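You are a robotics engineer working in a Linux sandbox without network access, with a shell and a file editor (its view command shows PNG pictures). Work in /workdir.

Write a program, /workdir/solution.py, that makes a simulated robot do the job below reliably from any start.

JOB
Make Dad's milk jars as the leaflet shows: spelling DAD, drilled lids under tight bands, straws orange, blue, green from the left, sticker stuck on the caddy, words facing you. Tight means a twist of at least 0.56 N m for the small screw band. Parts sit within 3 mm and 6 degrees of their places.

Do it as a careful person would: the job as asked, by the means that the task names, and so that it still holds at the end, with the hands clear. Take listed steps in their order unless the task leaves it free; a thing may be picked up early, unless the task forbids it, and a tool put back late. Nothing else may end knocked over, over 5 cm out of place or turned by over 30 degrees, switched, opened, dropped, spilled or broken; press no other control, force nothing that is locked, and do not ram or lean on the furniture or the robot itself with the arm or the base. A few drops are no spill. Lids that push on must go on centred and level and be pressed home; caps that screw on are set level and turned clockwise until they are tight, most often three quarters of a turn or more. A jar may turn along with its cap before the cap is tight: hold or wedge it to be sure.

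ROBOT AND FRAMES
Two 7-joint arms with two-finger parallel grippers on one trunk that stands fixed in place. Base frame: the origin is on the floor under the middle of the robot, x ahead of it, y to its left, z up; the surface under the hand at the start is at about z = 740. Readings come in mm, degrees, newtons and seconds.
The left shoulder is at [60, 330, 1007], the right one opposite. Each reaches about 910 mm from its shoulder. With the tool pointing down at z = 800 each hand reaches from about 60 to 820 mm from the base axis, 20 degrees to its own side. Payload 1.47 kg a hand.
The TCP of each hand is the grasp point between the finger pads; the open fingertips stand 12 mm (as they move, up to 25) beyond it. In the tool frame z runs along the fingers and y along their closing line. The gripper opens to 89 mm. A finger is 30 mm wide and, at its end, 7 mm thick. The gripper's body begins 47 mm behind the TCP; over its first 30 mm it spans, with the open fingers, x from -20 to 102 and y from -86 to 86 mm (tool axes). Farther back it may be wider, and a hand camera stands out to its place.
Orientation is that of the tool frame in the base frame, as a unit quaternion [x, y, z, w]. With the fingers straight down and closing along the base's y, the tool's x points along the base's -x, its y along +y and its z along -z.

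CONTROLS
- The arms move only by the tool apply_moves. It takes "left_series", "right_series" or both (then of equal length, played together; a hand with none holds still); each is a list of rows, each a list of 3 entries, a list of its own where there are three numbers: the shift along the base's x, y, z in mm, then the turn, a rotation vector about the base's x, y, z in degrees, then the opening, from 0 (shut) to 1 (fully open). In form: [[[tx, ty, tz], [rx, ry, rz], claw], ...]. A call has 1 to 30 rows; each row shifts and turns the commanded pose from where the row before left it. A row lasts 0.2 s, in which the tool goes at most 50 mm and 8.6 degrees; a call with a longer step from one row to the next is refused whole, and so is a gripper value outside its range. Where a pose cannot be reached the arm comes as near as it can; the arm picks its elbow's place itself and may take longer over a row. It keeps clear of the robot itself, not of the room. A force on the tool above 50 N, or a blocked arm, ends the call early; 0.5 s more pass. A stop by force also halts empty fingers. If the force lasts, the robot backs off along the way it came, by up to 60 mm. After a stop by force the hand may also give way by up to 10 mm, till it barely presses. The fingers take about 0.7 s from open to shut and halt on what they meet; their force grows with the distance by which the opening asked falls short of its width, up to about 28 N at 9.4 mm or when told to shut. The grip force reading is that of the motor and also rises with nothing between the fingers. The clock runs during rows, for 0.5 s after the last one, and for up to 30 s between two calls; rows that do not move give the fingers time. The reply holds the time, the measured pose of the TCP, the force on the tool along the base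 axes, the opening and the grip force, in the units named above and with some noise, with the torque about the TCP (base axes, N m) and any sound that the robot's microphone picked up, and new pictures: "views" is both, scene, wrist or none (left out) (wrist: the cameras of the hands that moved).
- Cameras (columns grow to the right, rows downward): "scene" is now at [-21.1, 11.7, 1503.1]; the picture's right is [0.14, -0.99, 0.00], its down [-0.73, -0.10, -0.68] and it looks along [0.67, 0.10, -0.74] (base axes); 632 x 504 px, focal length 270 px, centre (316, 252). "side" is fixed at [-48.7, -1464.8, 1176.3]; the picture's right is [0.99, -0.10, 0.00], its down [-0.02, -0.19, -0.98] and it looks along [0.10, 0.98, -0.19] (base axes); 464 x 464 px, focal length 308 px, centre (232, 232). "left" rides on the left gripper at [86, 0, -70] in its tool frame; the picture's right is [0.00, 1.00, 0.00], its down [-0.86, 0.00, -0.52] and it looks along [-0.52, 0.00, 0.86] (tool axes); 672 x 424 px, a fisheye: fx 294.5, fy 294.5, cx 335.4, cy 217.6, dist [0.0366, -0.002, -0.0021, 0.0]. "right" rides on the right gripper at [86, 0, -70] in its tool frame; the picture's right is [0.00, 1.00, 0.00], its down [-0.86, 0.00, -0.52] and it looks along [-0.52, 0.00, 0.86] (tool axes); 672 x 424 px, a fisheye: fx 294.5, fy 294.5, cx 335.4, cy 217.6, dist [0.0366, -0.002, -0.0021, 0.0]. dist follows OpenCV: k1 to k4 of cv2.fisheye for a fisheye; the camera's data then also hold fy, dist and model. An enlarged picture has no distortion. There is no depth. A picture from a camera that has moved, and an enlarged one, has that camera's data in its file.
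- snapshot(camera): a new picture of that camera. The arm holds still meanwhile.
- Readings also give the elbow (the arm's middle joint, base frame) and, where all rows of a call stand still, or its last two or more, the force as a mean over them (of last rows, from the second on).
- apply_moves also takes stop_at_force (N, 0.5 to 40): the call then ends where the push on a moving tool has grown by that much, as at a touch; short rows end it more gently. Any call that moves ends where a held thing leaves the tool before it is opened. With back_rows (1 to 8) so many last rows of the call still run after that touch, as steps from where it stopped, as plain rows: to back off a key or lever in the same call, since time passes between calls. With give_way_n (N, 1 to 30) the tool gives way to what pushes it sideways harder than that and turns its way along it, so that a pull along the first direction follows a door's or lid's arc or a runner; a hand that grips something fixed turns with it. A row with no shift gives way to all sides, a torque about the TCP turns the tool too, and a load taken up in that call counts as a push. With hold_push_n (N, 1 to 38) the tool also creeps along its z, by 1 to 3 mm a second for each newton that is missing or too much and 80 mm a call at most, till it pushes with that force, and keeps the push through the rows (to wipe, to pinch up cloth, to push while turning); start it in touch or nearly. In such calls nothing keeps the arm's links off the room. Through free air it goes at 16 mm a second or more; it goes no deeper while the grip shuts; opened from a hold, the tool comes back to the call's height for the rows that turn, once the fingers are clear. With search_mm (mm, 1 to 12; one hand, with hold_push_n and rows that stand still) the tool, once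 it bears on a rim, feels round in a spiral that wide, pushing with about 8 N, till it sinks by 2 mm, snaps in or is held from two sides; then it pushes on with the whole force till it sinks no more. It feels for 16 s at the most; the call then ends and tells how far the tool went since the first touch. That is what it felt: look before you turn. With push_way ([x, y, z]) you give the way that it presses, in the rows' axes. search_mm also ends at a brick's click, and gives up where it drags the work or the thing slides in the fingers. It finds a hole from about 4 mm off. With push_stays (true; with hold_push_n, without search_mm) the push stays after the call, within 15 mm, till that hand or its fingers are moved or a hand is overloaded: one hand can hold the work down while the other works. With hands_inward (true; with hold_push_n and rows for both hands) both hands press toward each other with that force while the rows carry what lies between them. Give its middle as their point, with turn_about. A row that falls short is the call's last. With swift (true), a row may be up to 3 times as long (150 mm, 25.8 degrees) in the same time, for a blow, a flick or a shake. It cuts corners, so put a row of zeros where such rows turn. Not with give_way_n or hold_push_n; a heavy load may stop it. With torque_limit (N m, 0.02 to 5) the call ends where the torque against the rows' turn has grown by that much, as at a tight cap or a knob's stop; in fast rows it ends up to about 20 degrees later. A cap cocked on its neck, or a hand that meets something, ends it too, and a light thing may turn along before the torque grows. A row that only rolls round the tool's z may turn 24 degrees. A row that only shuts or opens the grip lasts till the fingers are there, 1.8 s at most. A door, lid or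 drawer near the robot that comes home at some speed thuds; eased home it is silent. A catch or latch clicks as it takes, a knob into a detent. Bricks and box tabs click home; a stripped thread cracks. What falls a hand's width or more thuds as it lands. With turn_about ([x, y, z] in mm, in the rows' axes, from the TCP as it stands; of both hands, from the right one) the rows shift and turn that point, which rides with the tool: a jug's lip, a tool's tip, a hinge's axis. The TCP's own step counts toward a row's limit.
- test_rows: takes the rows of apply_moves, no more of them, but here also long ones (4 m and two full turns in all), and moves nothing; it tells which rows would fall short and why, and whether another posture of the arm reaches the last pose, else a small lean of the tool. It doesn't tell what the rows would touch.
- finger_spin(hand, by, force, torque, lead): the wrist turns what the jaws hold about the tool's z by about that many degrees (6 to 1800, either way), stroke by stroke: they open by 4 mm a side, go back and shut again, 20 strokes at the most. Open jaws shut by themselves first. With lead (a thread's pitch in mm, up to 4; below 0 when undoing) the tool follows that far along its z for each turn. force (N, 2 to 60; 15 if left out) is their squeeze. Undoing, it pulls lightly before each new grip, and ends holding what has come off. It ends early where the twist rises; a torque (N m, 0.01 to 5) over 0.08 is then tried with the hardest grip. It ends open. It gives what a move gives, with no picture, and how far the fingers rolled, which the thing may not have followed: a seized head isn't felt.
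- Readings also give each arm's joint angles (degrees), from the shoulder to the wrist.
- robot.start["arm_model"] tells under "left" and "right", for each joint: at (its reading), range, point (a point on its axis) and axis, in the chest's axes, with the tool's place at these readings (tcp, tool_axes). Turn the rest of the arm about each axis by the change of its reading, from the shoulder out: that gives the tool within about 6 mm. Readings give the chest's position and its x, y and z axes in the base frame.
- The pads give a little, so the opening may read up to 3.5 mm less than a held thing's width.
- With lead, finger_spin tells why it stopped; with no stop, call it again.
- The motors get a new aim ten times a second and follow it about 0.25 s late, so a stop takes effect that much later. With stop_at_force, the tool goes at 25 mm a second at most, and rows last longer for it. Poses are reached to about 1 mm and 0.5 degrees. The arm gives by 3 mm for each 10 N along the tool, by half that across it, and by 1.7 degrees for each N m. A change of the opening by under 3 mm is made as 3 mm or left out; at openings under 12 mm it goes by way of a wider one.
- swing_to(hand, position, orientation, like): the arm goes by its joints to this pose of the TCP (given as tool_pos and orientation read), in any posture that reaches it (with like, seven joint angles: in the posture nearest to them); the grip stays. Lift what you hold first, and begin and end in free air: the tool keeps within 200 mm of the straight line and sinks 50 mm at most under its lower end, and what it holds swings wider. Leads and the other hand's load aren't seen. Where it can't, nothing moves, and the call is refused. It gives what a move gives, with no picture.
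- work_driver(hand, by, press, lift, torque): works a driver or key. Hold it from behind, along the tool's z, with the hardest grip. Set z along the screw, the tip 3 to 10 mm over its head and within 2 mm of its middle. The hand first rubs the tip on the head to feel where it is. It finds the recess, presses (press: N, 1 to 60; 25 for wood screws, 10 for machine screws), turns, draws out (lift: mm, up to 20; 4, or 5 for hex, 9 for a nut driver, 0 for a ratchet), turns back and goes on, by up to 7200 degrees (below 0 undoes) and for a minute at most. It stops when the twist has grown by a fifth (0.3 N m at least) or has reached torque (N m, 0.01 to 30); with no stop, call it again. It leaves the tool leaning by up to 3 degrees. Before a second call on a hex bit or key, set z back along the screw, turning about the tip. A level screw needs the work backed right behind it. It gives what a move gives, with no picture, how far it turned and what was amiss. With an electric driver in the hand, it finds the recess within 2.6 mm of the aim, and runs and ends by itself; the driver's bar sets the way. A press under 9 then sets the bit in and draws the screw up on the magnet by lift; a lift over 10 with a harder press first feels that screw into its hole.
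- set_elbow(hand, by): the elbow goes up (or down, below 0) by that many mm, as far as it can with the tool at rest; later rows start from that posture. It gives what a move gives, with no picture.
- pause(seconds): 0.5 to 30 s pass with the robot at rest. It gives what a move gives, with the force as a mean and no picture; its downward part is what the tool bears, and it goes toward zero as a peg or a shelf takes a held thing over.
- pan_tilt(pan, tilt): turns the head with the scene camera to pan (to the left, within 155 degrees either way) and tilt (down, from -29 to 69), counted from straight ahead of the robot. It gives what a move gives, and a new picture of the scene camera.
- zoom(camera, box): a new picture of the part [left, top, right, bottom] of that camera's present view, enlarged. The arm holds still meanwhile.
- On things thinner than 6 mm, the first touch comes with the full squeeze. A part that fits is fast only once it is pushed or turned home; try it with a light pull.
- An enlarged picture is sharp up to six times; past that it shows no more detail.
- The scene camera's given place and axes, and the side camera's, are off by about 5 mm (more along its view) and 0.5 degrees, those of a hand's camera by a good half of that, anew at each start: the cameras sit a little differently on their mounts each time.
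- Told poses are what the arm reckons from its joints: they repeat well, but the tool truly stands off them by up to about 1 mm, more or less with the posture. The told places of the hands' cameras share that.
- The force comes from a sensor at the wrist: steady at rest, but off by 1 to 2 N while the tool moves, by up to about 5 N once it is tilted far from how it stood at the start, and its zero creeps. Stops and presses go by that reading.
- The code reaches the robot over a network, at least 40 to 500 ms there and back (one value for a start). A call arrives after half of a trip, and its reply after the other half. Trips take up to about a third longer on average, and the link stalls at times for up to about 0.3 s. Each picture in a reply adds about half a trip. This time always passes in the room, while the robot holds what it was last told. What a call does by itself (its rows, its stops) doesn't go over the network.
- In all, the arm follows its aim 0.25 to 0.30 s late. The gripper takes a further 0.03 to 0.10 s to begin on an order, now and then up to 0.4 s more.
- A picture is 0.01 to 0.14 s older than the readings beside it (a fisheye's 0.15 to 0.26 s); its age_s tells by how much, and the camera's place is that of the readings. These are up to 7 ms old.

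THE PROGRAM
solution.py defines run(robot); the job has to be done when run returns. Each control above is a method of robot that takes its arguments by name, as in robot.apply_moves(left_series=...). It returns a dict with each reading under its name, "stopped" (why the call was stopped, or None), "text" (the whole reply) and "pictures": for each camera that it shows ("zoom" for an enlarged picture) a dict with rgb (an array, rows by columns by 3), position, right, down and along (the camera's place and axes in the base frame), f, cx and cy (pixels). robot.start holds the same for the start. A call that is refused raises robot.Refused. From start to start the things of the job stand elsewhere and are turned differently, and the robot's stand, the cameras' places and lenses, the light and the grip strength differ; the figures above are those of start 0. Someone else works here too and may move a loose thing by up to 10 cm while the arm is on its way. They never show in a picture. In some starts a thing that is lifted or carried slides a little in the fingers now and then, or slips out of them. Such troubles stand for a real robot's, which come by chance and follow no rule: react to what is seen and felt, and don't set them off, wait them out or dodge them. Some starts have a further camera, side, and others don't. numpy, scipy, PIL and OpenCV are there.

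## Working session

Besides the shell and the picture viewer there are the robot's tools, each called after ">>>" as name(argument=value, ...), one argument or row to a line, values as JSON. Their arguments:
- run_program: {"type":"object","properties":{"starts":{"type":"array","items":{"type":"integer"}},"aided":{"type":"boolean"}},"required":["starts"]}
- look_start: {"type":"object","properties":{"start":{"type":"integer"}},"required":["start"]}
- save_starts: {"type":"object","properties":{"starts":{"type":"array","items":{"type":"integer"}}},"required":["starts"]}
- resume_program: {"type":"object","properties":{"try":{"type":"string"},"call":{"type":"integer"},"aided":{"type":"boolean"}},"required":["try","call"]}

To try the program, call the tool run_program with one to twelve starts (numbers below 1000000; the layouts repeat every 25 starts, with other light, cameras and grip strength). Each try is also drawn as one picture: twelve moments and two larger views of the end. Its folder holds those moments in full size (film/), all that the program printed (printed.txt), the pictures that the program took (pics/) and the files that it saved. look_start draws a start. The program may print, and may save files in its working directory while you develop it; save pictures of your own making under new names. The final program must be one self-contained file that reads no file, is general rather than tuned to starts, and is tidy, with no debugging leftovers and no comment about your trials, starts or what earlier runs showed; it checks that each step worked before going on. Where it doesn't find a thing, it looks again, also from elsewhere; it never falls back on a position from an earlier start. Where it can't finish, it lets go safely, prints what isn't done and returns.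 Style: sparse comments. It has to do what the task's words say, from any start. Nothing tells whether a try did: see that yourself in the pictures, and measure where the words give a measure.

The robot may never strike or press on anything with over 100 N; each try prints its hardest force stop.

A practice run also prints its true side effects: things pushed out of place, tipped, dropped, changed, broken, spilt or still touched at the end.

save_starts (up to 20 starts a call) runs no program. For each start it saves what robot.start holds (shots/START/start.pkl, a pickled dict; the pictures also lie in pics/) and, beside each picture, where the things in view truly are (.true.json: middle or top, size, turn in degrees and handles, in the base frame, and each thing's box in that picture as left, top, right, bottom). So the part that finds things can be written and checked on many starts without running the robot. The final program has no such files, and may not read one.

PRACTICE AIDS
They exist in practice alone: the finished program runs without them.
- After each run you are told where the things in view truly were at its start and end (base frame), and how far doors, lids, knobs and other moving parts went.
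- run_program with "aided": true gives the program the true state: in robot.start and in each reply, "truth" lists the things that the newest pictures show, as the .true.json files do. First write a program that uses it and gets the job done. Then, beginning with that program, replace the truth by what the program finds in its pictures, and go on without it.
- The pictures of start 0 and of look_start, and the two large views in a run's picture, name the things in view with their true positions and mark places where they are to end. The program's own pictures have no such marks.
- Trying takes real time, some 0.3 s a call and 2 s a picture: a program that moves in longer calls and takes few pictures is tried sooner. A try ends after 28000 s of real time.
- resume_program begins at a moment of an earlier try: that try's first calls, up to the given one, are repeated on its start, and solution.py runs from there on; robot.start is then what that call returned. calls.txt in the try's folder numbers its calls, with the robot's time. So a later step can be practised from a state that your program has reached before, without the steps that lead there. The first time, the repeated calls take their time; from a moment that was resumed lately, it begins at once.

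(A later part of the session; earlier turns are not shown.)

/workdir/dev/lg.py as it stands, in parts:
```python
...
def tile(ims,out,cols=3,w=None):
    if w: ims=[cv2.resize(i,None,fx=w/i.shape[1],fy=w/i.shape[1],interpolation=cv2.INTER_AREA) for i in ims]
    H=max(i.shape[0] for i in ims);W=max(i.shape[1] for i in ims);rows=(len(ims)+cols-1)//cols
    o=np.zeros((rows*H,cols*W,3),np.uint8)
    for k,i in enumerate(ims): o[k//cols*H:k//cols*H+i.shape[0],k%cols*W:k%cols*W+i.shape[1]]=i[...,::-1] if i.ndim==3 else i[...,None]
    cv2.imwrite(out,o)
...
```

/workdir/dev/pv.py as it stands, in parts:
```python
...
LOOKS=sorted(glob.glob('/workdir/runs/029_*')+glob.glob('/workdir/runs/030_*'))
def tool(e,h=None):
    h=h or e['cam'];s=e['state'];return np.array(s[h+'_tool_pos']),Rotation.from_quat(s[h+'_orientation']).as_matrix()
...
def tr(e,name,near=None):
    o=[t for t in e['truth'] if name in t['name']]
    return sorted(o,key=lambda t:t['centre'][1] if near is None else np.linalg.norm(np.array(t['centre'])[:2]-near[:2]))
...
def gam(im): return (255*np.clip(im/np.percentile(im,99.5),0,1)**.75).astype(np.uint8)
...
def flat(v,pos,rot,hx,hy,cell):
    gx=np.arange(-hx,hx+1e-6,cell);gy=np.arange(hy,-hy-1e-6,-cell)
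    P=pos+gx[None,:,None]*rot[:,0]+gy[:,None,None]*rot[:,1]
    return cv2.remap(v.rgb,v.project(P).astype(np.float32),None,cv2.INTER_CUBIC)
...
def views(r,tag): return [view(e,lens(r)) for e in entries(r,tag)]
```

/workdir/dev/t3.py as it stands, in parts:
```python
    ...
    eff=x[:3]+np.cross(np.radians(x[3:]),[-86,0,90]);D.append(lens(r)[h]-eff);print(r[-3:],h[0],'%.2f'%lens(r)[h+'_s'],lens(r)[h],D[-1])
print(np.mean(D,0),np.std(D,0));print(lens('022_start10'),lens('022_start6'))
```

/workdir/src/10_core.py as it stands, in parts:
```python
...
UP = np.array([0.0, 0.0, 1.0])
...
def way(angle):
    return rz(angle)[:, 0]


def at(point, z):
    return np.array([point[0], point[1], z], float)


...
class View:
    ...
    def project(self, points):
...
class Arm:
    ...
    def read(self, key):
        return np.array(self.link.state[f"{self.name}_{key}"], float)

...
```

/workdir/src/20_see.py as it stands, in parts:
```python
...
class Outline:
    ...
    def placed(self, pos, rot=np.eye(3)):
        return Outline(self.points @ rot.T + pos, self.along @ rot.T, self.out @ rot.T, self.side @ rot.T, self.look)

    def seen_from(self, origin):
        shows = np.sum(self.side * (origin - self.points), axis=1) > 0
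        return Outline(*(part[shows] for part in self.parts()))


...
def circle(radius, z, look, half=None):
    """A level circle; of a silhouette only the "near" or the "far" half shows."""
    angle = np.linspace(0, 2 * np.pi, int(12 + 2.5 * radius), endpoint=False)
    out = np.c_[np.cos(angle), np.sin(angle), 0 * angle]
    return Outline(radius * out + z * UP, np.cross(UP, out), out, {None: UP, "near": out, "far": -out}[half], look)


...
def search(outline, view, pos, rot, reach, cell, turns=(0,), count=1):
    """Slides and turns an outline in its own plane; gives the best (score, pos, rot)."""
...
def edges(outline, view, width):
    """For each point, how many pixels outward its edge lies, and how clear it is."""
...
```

View /workdir/pics/m.png

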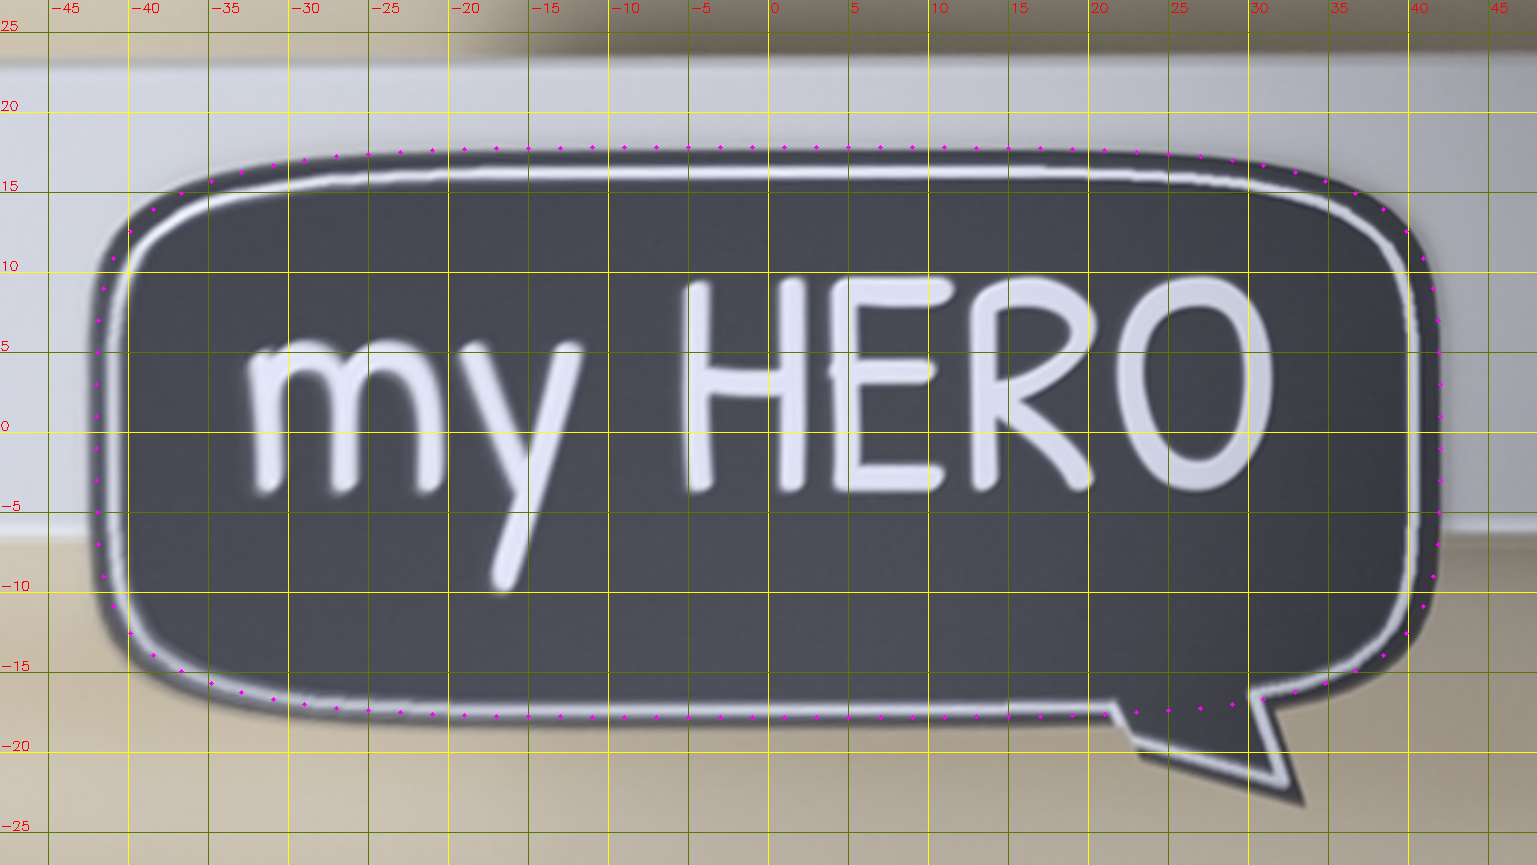

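```bash
cd /workdir && python3 dev/lg.py 030_start105 4 400 jar0 jar1 jar2 jar_over survey:0 straw && cp pics/m.png pics/m1.png && cat > dev/t4.py <<'E'
exec(open('/workdir/dev/pv.py').read())
ims=[]
def face(n): return np.c_[way(n+90),UP,way(n)]
for r in LOOKS[:6]:
  for i in(0,1):
    for v in views(r,'jar%d'%i):
        t=tr(v.e,'mason',tool(v.e)[0])[0];J=at(t['centre'],t['foot_top_z'][0]);n=t['yaw']-90
        im=gam(flat(v,J+27.2*way(n)+40*UP,face(n),32,45,.2))
        for x in range(-30,31,10): cv2.line(im,(160+5*x,0),(160+5*x,8),(255,255,0),1)
        for y in range(-40,41,10): cv2.line(im,(0,225+5*y),(8,225+5*y),(255,255,0),1)
        ims.append(im);print(r[-3:],t,v.origin-J)
tile(ims,'pics/m.png',5)
E
python3 dev/t4.py
```

```text
104 {'name': 'small mason jar', 'centre': [612.0, 224.0, 793.0], 'size': [54.0, 54.0, 95.0], 'yaw': -90.0, 'tilt': 0, 'foot_top_z': [746.0, 841.0]} [-85.18  59.81 202.63]
104 {'name': 'small mason jar', 'centre': [597.0, 317.0, 793.0], 'size': [54.0, 54.0, 95.0], 'yaw': -90.0, 'tilt': 0, 'foot_top_z': [746.0, 841.0]} [-84.65  46.42 201.65]
112 {'name': 'small mason jar', 'centre': [610.0, 127.0, 793.0], 'size': [54.0, 54.0, 95.0], 'yaw': -90.0, 'tilt': 0, 'foot_top_z': [746.0, 841.0]} [-82.8   41.09 208.11]
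112 {'name': 'small mason jar', 'centre': [595.0, 220.0, 793.0], 'size': [54.0, 54.0, 95.0], 'yaw': -90.0, 'tilt': 0, 'foot_top_z': [746.0, 841.0]} [-88.5   49.88 209.22]
102 {'name': 'small mason jar', 'centre': [606.0, 234.0, 793.0], 'size': [54.0, 54.0, 95.0], 'yaw': -87.0, 'tilt': 0, 'foot_top_z': [746.0, 841.0]} [-91.12  41.88 200.84]
102 {'name': 'small mason jar', 'centre': [587.0, 326.0, 793.0], 'size': [54.0, 54.0, 95.0], 'yaw': -87.0, 'tilt': 0, 'foot_top_z': [746.0, 841.0]} [-85.93  65.08 202.54]
105 {'name': 'small mason jar', 'centre': [601.0, 194.0, 793.0], 'size': [54.0, 54.0, 95.0], 'yaw': -92.0, 'tilt': 0, 'foot_top_z': [746.0, 841.0]} [-89.81  51.74 204.76]
105 {'name': 'small mason jar', 'centre': [588.0, 287.0, 793.0], 'size': [54.0, 54.0, 95.0], 'yaw': -92.0, 'tilt': 0, 'foot_top_z': [746.0, 841.0]} [-102.22   58.26  204.47]
107 {'name': 'small mason jar', 'centre': [602.0, 216.0, 793.0], 'size': [54.0, 54.0, 95.0], 'yaw': -92.0, 'tilt': 0, 'foot_top_z': [746.0, 841.0]} [-92.96  59.28 201.96]
107 {'name': 'small mason jar', 'centre': [591.0, 309.0, 793.0], 'size': [54.0, 54.0, 95.0], 'yaw': -92.0, 'tilt': 0, 'foot_top_z': [746.0, 841.0]} [-93.04  47.77 202.25]
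111 {'name': 'small mason jar', 'centre': [610.0, 227.0, 793.0], 'size': [54.0, 54.0, 95.0], 'yaw': -90.0, 'tilt': 0, 'foot_top_z': [746.0, 841.0]} [-93.56  60.25 202.58]
111 {'name': 'small mason jar', 'centre': [595.0, 320.0, 793.0], 'size': [54.0, 54.0, 95.0], 'yaw': -90.0, 'tilt': 0, 'foot_top_z': [746.0, 841.0]} [-91.85  58.75 202.37]
```

View /workdir/pics/m1.png

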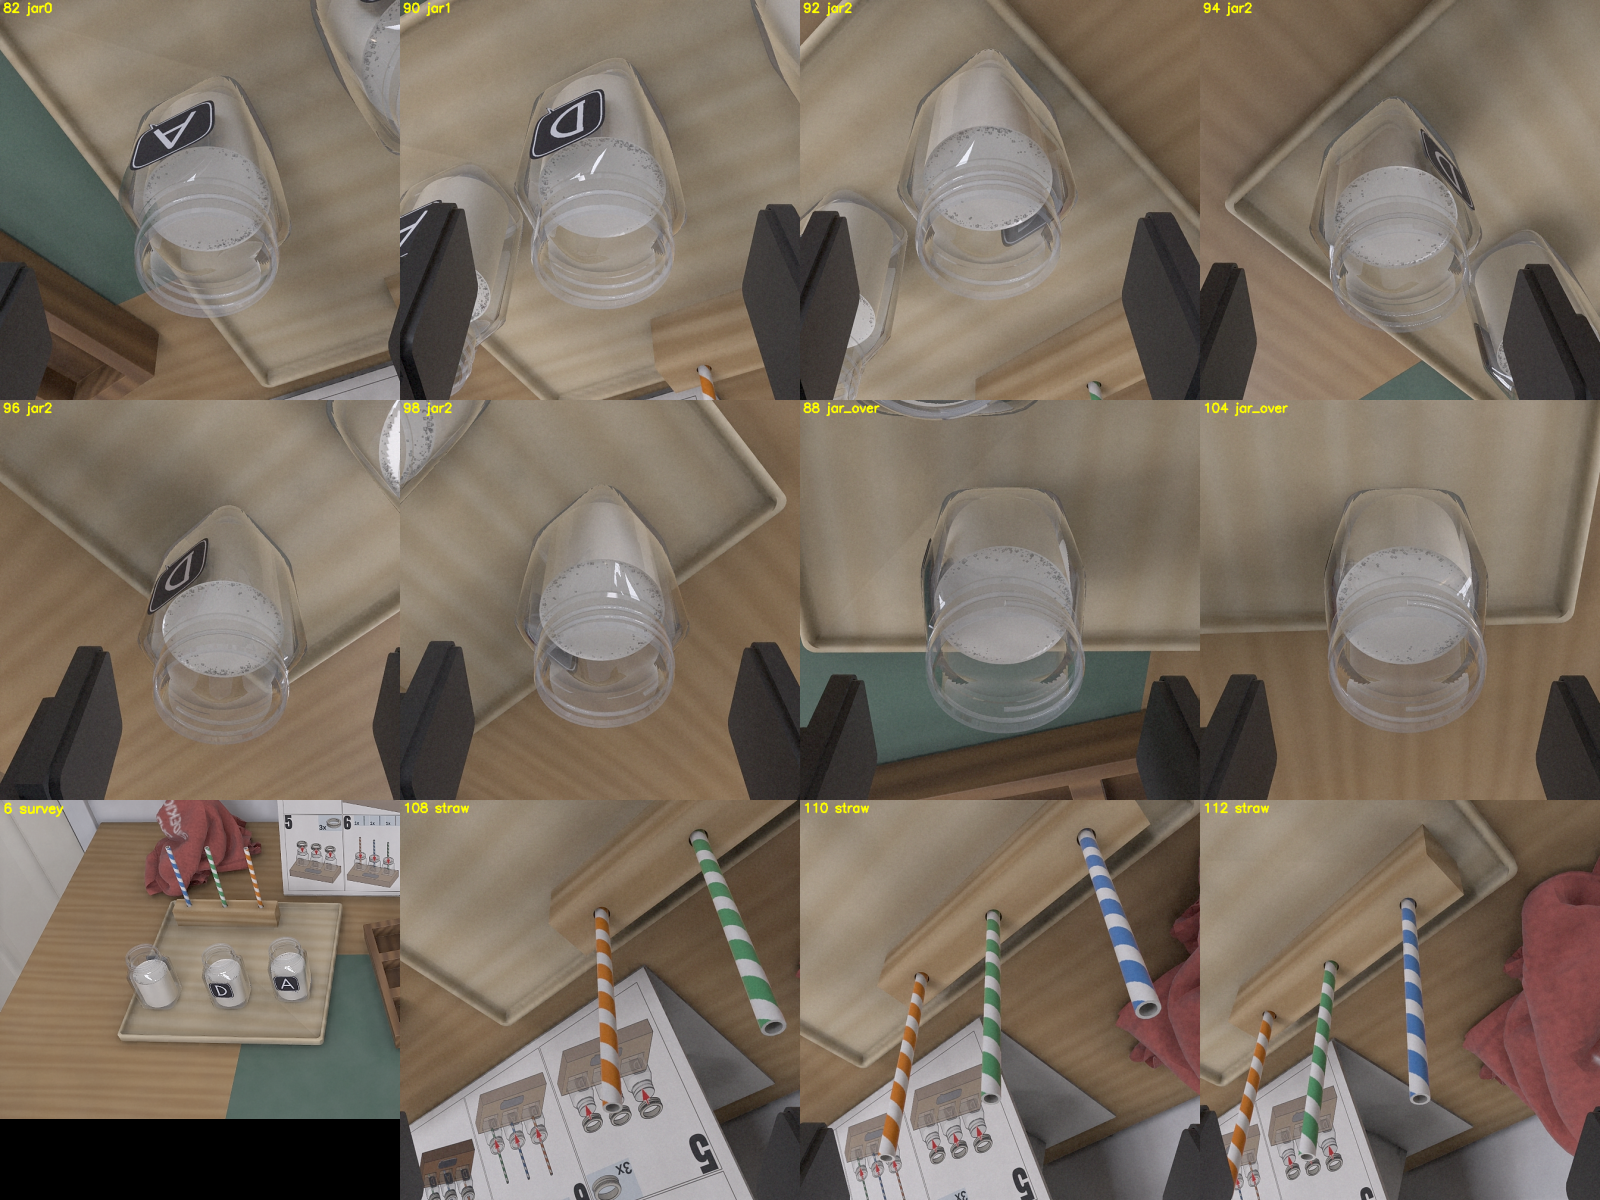

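View /workdir/pics/m.png

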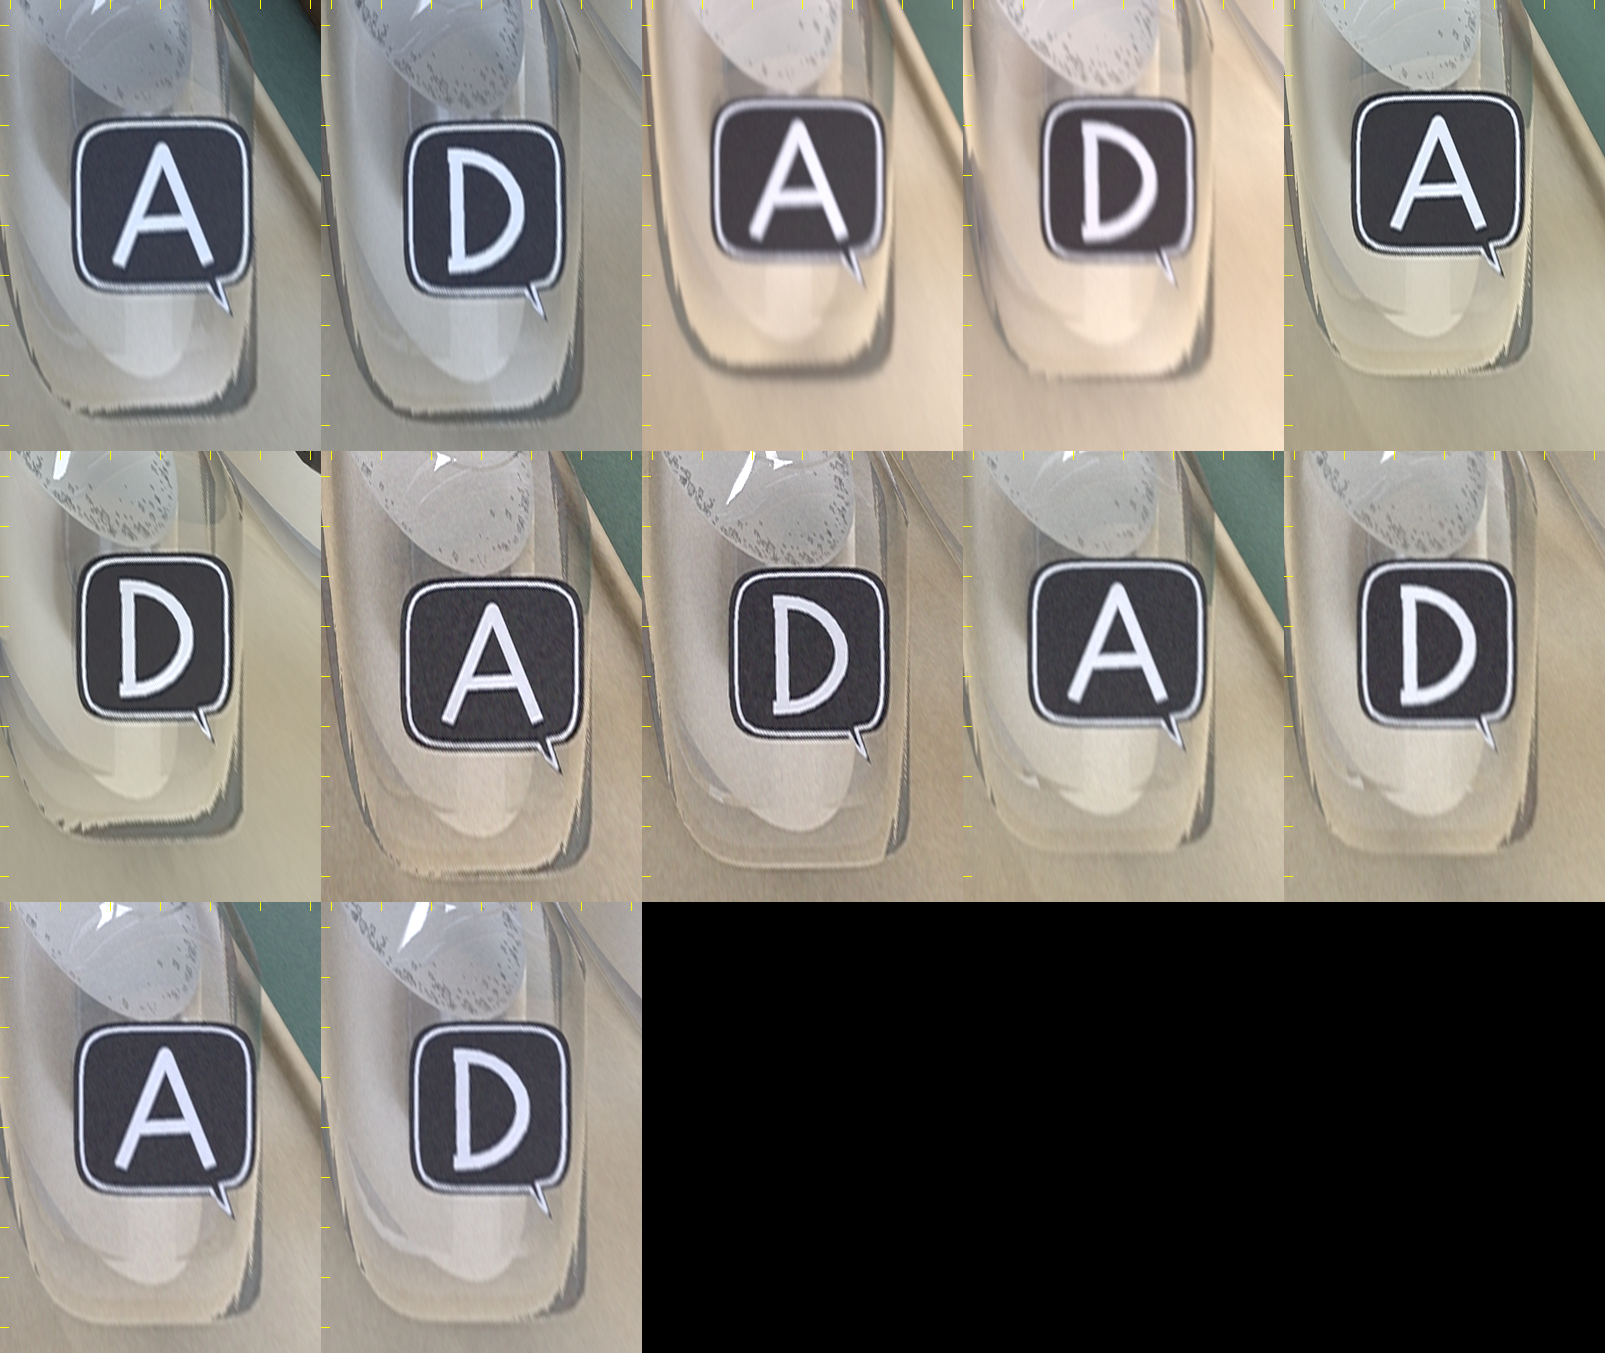

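```bash
cd /workdir && cat > dev/t4.py <<'E'
exec(open('/workdir/dev/pv.py').read())
ims=[]
for r in LOOKS[:8]:
    V=views(r,'jar2')
    if len(V)<4: continue
    t=tr(V[0].e,'mason',tool(V[0].e)[0])[0];J=at(t['centre'],t['foot_top_z'][0])
    out=[]
    for rad in(21,22,23,24):
      for z in (55,60,65,70):
        s,p,R=fit(circle(rad,z,STEP),V,J,np.eye(3),(3,3,5,0,0,0),2);out.append((round(s,2),rad,(p-J+z*UP).round(1).tolist()))
    print(r[-3:],J[2],sorted(out)[::-1][:3])
    for z in(65,95):
        ims.append(gam(np.mean([flat(v,J+z*UP,np.eye(3),35,35,.2) for v in V],0)))
tile(ims,'pics/m.png',4)
E
time python3 dev/t4.py;  python3 dev/lg.py 022_start10 5 320 mouth:0 drilled:0 drilled_held:0 lid_over:0 lid_on:0 band:0 band_held:0 band_over:0 band_rim:0 band_on:0 jar_held:0 pocket:0,1 pocket_head:0 jars_done straw_over:0 straw_head:0 straw_in:0 bands_done done; cp pics/m.png pics/m1.png; python3 dev/t4.py >/dev/null
```

```text
104 746.0 [(0.5, 24, [0.4, 1.3, 57.8]), (0.49, 24, [0.3, 1.0, 58.3]), (0.46, 23, [-0.0, 0.6, 59.8])]
112 746.0 [(0.5, 24, [1.0, 0.3, 59.2]), (0.5, 24, [1.0, 0.3, 59.1]), (0.5, 24, [1.0, 0.3, 59.1])]
102 746.0 [(0.55, 24, [-0.1, 1.0, 58.9]), (0.54, 24, [0.0, 1.1, 59.0]), (0.5, 24, [0.5, 0.5, 59.9])]
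105 746.0 [(0.54, 24, [0.5, -0.4, 57.0]), (0.54, 24, [0.5, -0.4, 57.0]), (0.49, 23, [1.6, -0.1, 57.0])]
107 746.0 [(0.54, 24, [-0.1, 1.6, 58.9]), (0.54, 24, [-0.1, 1.6, 58.9]), (0.47, 23, [1.0, 0.7, 58.6])]
111 740.0 [(0.54, 24, [0.3, -0.3, 58.5]), (0.54, 24, [0.3, -0.3, 58.5]), (0.54, 24, [0.3, -0.3, 58.5])]
114 746.0 [(0.51, 24, [0.0, 0.4, 59.1]), (0.49, 24, [0.7, 1.1, 59.2]), (0.46, 23, [0.5, 0.8, 60.8])]
real	0m23.097s
user	0m21.028s
sys	0m2.234s
```

View /workdir/pics/m1.png

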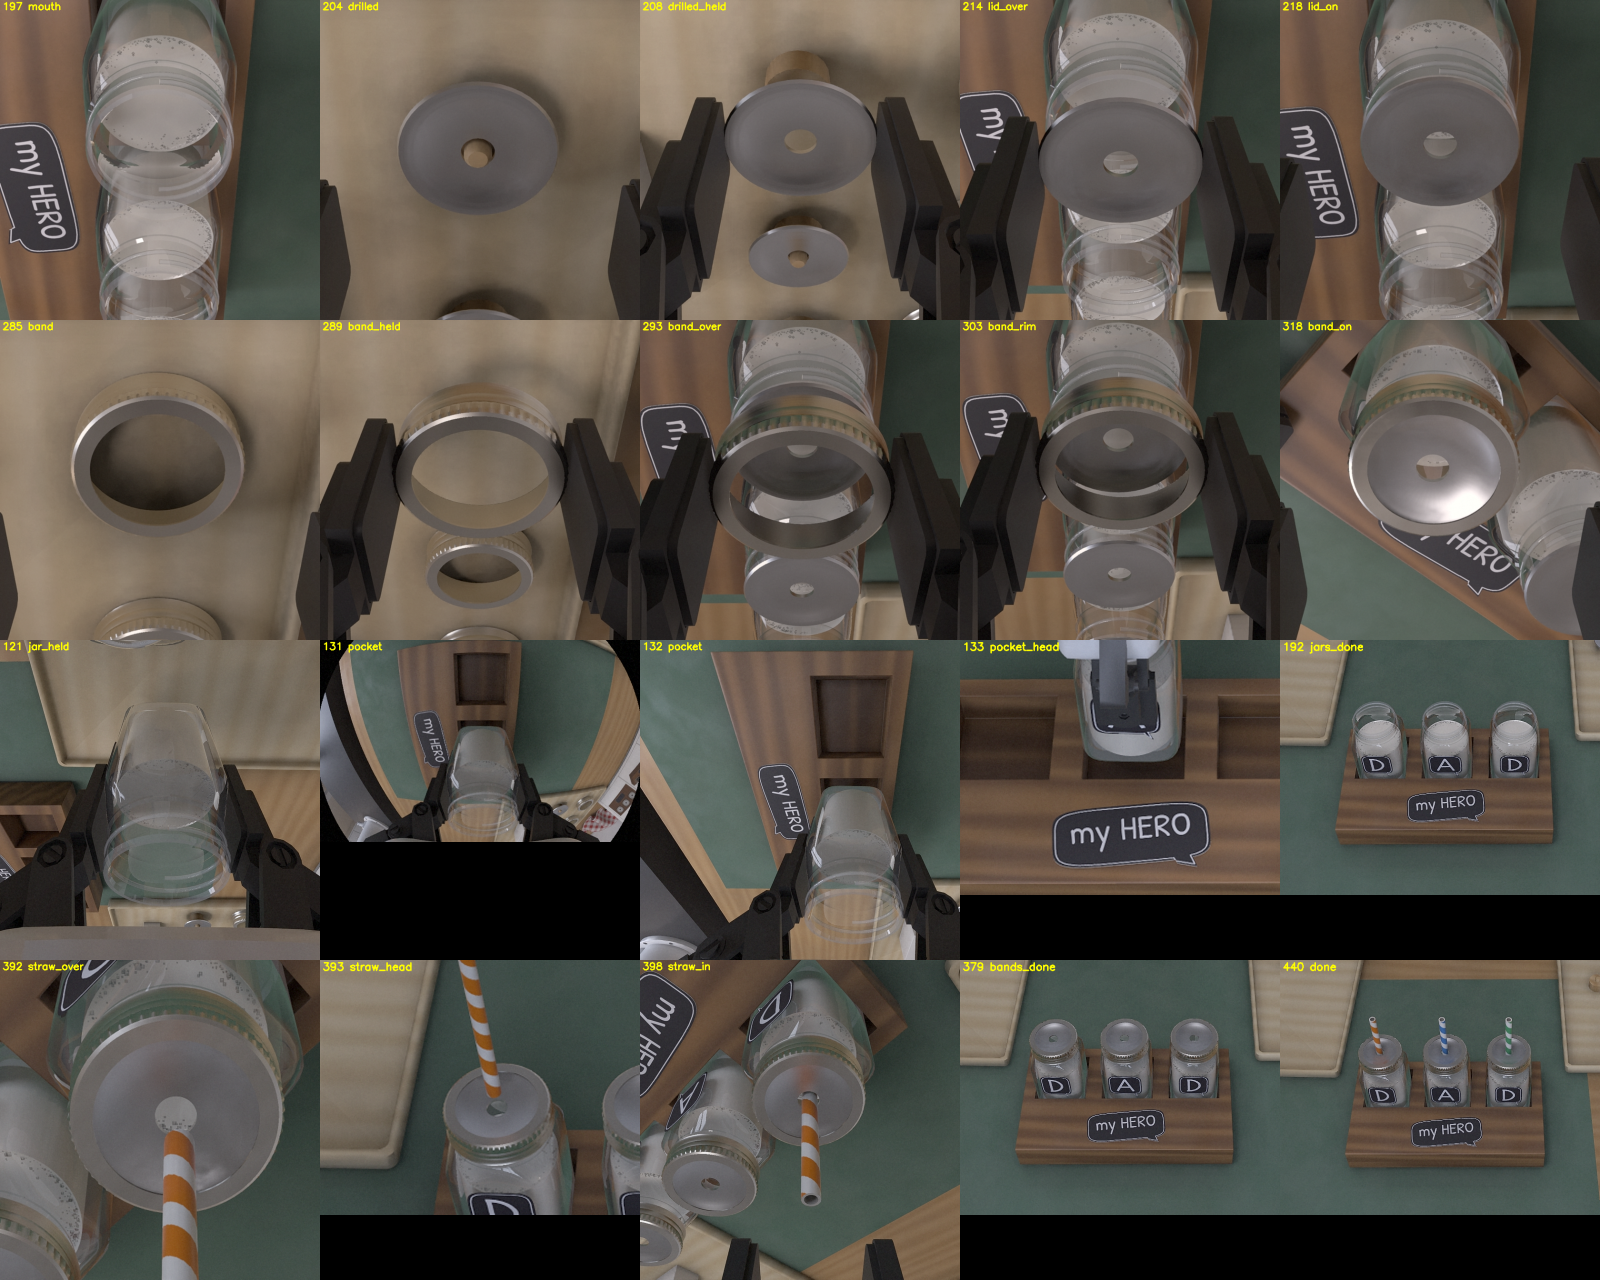

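View /workdir/pics/m.png

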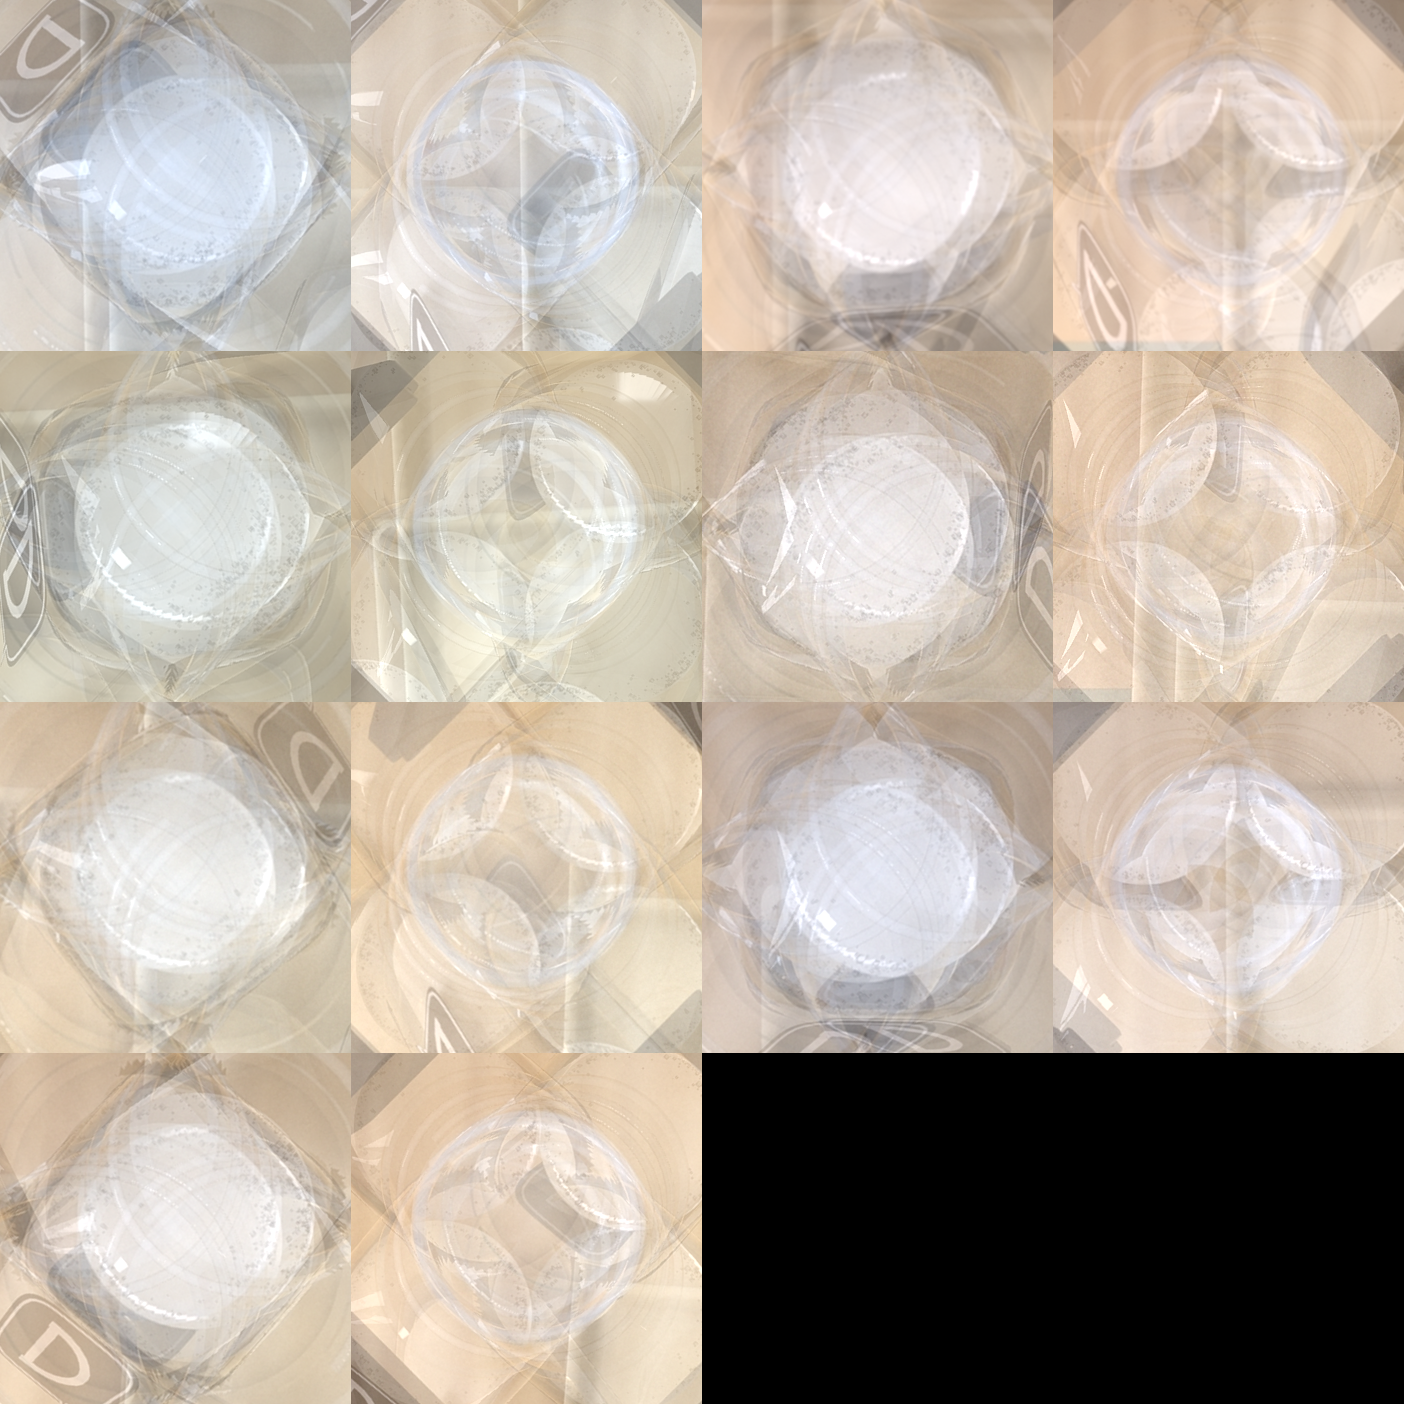

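```bash
cd /workdir && cat > dev/t4.py <<'E'
exec(open('/workdir/dev/pv.py').read())
def polar(v,p,r0,r1):
    a=np.radians(np.arange(0,360,2.))+np.arctan2(*(v.origin-p)[1::-1]);r=np.arange(r0,r1,.05)
    P=p+r[None,:,None]*np.stack([np.cos(a),np.sin(a),0*a],1)[:,None]
    return cv2.remap(v.rgb,v.project(P).astype(np.float32),None,cv2.INTER_CUBIC)
def grid(im,r0,r1):
    for x in range(r0,r1): cv2.line(im,(20*(x-r0),0),(20*(x-r0),6),(255,255,0),1);cv2.putText(im,str(x),(20*(x-r0),16),0,.3,(255,0,0))
    return im
rows=[]
for tag,name,z,O in(('drilled','drilled',761,circle(23.5,0,STEP,'far')+circle(5,0,STEP)),('band','band',760,circle(20,0,STEP))):
    ims=[];D=[]
    for r in LOOKS:
        for v in views(r,tag):
            t=tr(v.e,name,tool(v.e)[0])[0];X=at(t['centre'],z)
            s,p,R=fit(O,[v],X,np.eye(3),(3,3,0,0,0,0),2);D.append(np.r_[s,p-X])
            ims.append(gam(polar(v,p,2,30)))
    print(np.mean(D,0),np.std(D,0))
    rows+=[grid(i,2,30) for i in [np.mean(ims,0).astype(np.uint8)]+ims[::9][:5]]
ims=[]
for r in LOOKS:
    for v in views(r,'jar2')+views(r,'jar_over'):
        t=tr(v.e,'mason',tool(v.e)[0])[0];J=at(t['centre'],t['foot_top_z'][0])
        s,p,R=fit(circle(24,59,STEP),[v],J,np.eye(3),(3,3,0,0,0,0),2)
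        ims.append((gam(polar(v,p+59*UP,2,30)),gam(polar(v,p+95*UP,2,30))))
ims=np.array(ims)
for k in(0,1): rows+=[grid(i.copy(),2,30) for i in [np.mean(ims[:,k],0).astype(np.uint8)]+list(ims[::13,k][:2])]
tile(rows,'pics/m.png',3)
E
time python3 dev/t4.py
```

```text
[ 0.74 -0.3   0.14  0.  ] [0.04 1.19 0.83 0.  ]
[ 0.52 -0.11  4.54  0.  ] [0.04 1.18 0.75 0.  ]
real	0m32.151s
user	0m26.572s
sys	0m3.859s
```

View /workdir/pics/m.png

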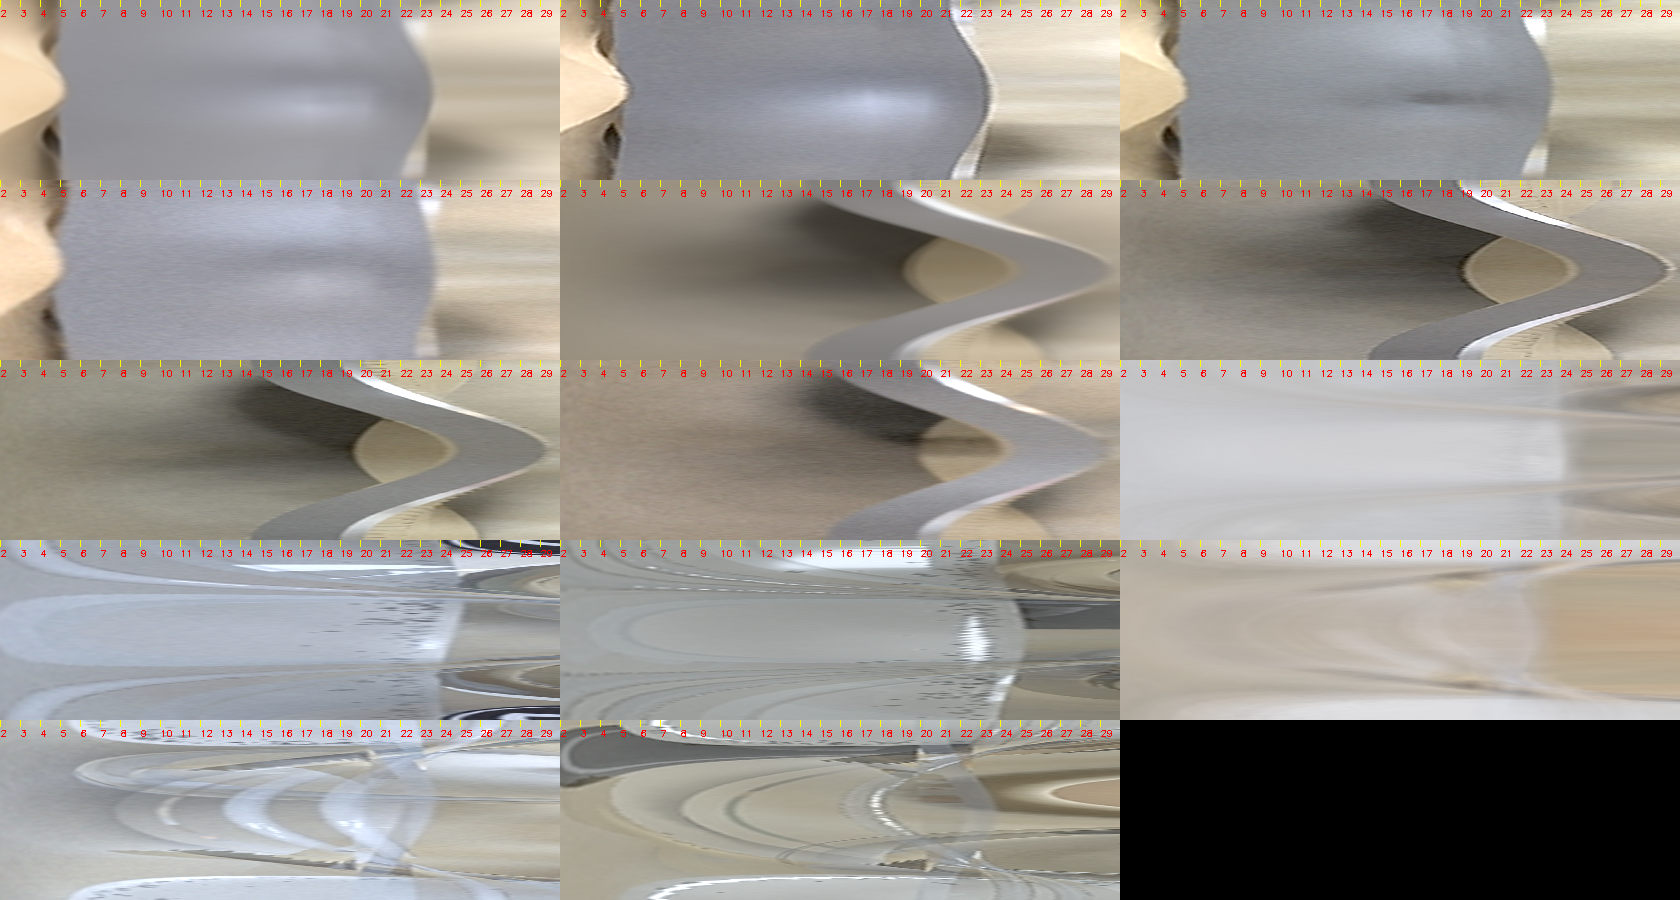

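```bash
cd /workdir && cat > dev/t4.py <<'E'
exec(open('/workdir/dev/pv.py').read())
def polar(v,p,r0,r1):
    a=np.radians(np.arange(0,360,2.))+np.arctan2(*(v.origin-p)[1::-1]);r=np.arange(r0,r1,.025)
    P=p+r[None,:,None]*np.stack([np.cos(a),np.sin(a),0*a],1)[:,None]
    return cv2.remap(v.rgb,v.project(P).astype(np.float32),None,cv2.INTER_CUBIC)
def grid(im,r0,r1):
    for x in range(r0,r1): cv2.line(im,(40*(x-r0),0),(40*(x-r0),180),(255,255,0),1);cv2.putText(im,str(x),(40*(x-r0),16),0,.4,(255,0,0))
    return im
rows=[];I=np.eye(3)
def radial(v,p,r,z,half=None,w=3):
    c=circle(r,z,STEP,half).placed(p).seen_from(v.origin);pts,n,off,wt=edges(c,v,w)
    sl=np.sum((v.project(c.points+.1*c.out)-pts)*n,1)/.1;return r+np.sum(wt*off/sl)/wt.sum()
for tag,name,z,O in(('drilled','drilled',761,circle(22.5,0,STEP)),('band','band',760,circle(19.3,0,STEP)+circle(24,0,STEP))):
    ims=[];D=[]
    for r in LOOKS:
        for v in views(r,tag):
            t=tr(v.e,name,tool(v.e)[0])[0];X=at(t['centre'],z)
            s0,p,_=search(O,v,X,I,10,.4)[0]
            s,p,R=fit(O,[v],p,I,(3,3,0,0,0,0),.6)
            if tag=='drilled':
                s2,p2,_=fit(circle(4.9,-1,STEP,'near'),[v],p,I,(0,0,3,0,0,0),.6);ex=[radial(v,p,22.5,0),s2,p2[2]-p[2]-1]
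            else: ex=[radial(v,p,19.3,0),radial(v,p,24,0)]
            D.append(np.r_[s0,s,p-X,ex])
            ims.append(gam(polar(v,p,2,30)))
    print(np.mean(D,0),np.std(D,0))
    rows+=[grid(i,2,30) for i in [np.mean(ims,0).astype(np.uint8)]]
for r in['022_start10','022_start6']:
  for tag,name,O in(('drilled_held','drilled',circle(22.5,0,STEP)),('lid_over','drilled',circle(22.5,0,STEP)),('lid_on','drilled',circle(22.5,0,STEP)),('band_over','band',circle(19.3,0,STEP)+circle(24,0,STEP)),('band_on','band',circle(19.3,0,STEP)+circle(24,0,STEP))):
    ims=[]
    for v in views(r,tag):
        t=tr(v.e,name,tool(v.e)[0])[0];X=at(t['centre'],t['foot_top_z'][1])
        s0,p,_=search(O,v,X,I,10,.4)[0];s,p,R=fit(O,[v],p,I,(3,3,3,0,0,0),.6)
        ex=[]
        if name=='drilled': s2,p2,_=fit(circle(4.9,-1,STEP,'near'),[v],p,I,(0,0,3,0,0,0),.6);ex=[s2,p2[2]-p[2]-1,radial(v,p2,4.9,-1,'near')]
        print(tag,np.r_[s0,s,p-X,ex],p-tool(v.e)[0],X[2]);ims.append(gam(polar(v,p,2,30)))
    if ims and r=='022_start10' and tag!='lid_over': rows.append(grid(np.mean(ims,0).astype(np.uint8),2,30))
tile(rows,'pics/m.png',1)
E
time python3 dev/t4.py
```

```text
[ 0.8   0.58 -0.38 -0.55  0.   22.76  0.81 -1.18] [0.05 0.12 1.22 0.89 0.   0.06 0.11 0.34]
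[ 0.82  0.71 -0.15 -0.64  0.   19.46 24.15] [0.02 0.08 1.01 0.71 0.   0.08 0.09]
drilled_held [ 0.8   0.8  -0.35  1.46  0.06  0.79 -1.38  4.9 ] [ -0.55   1.46 -17.64] 782.0
drilled_held [ 0.83  0.7  -0.95  5.1   3.03  0.8  -0.31  4.88] [ -0.55   3.7  -15.87] 781.0
drilled_held [ 0.82  0.79 -0.43  2.33  0.23  0.76 -1.37  4.9 ] [ -0.33   2.33 -17.27] 782.0
lid_over [ 0.82  0.81 -0.34  1.47  0.66  0.8  -1.4   4.9 ] [ -0.54   1.17 -17.54] 860.0
lid_over [ 0.78  0.81 -0.9   2.34  0.2   0.69 -1.31  4.85] [ -0.8    0.94 -18.7 ] 859.0
lid_over [ 0.83  0.77 -0.47  2.1   0.69  0.46 -0.45  4.92] [ -0.97   2.4  -16.91] 861.0
lid_on [ 0.79  0.75 -1.42  4.59  3.05  0.73 -0.35  4.84] [ -0.02   3.99 -38.55] 849.0
lid_on [ 0.77  0.77 -0.11  4.05  3.32  0.75 -0.25  4.85] [  0.79   4.75 -37.08] 849.0
lid_on [ 0.76  0.59 -0.35  2.98  2.45  0.71 -0.96  4.86] [  0.55   4.38 -38.75] 849.0
band_over [ 0.76  0.74 -1.24  0.81 -0.75] [ -0.74   0.81 -10.65] 871.0
band_over [ 0.74  0.71 -0.56  1.35 -0.48] [ -0.86   0.55 -12.78] 869.0
band_over [ 0.81  0.76 -0.46  1.37 -0.43] [ -0.36   0.97 -12.83] 869.0
band_on [0.79 0.58 1.4  2.94 1.23] [ -0.3    3.04 -48.67] 850.0
band_on [0.76 0.6  0.82 2.79 3.11] [  0.82   2.89 -45.89] 850.0
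band_on [0.76 0.54 0.71 3.12 2.29] [  0.71   3.82 -47.91] 850.0
real	0m32.493s
user	0m28.363s
sys	0m3.841s
```

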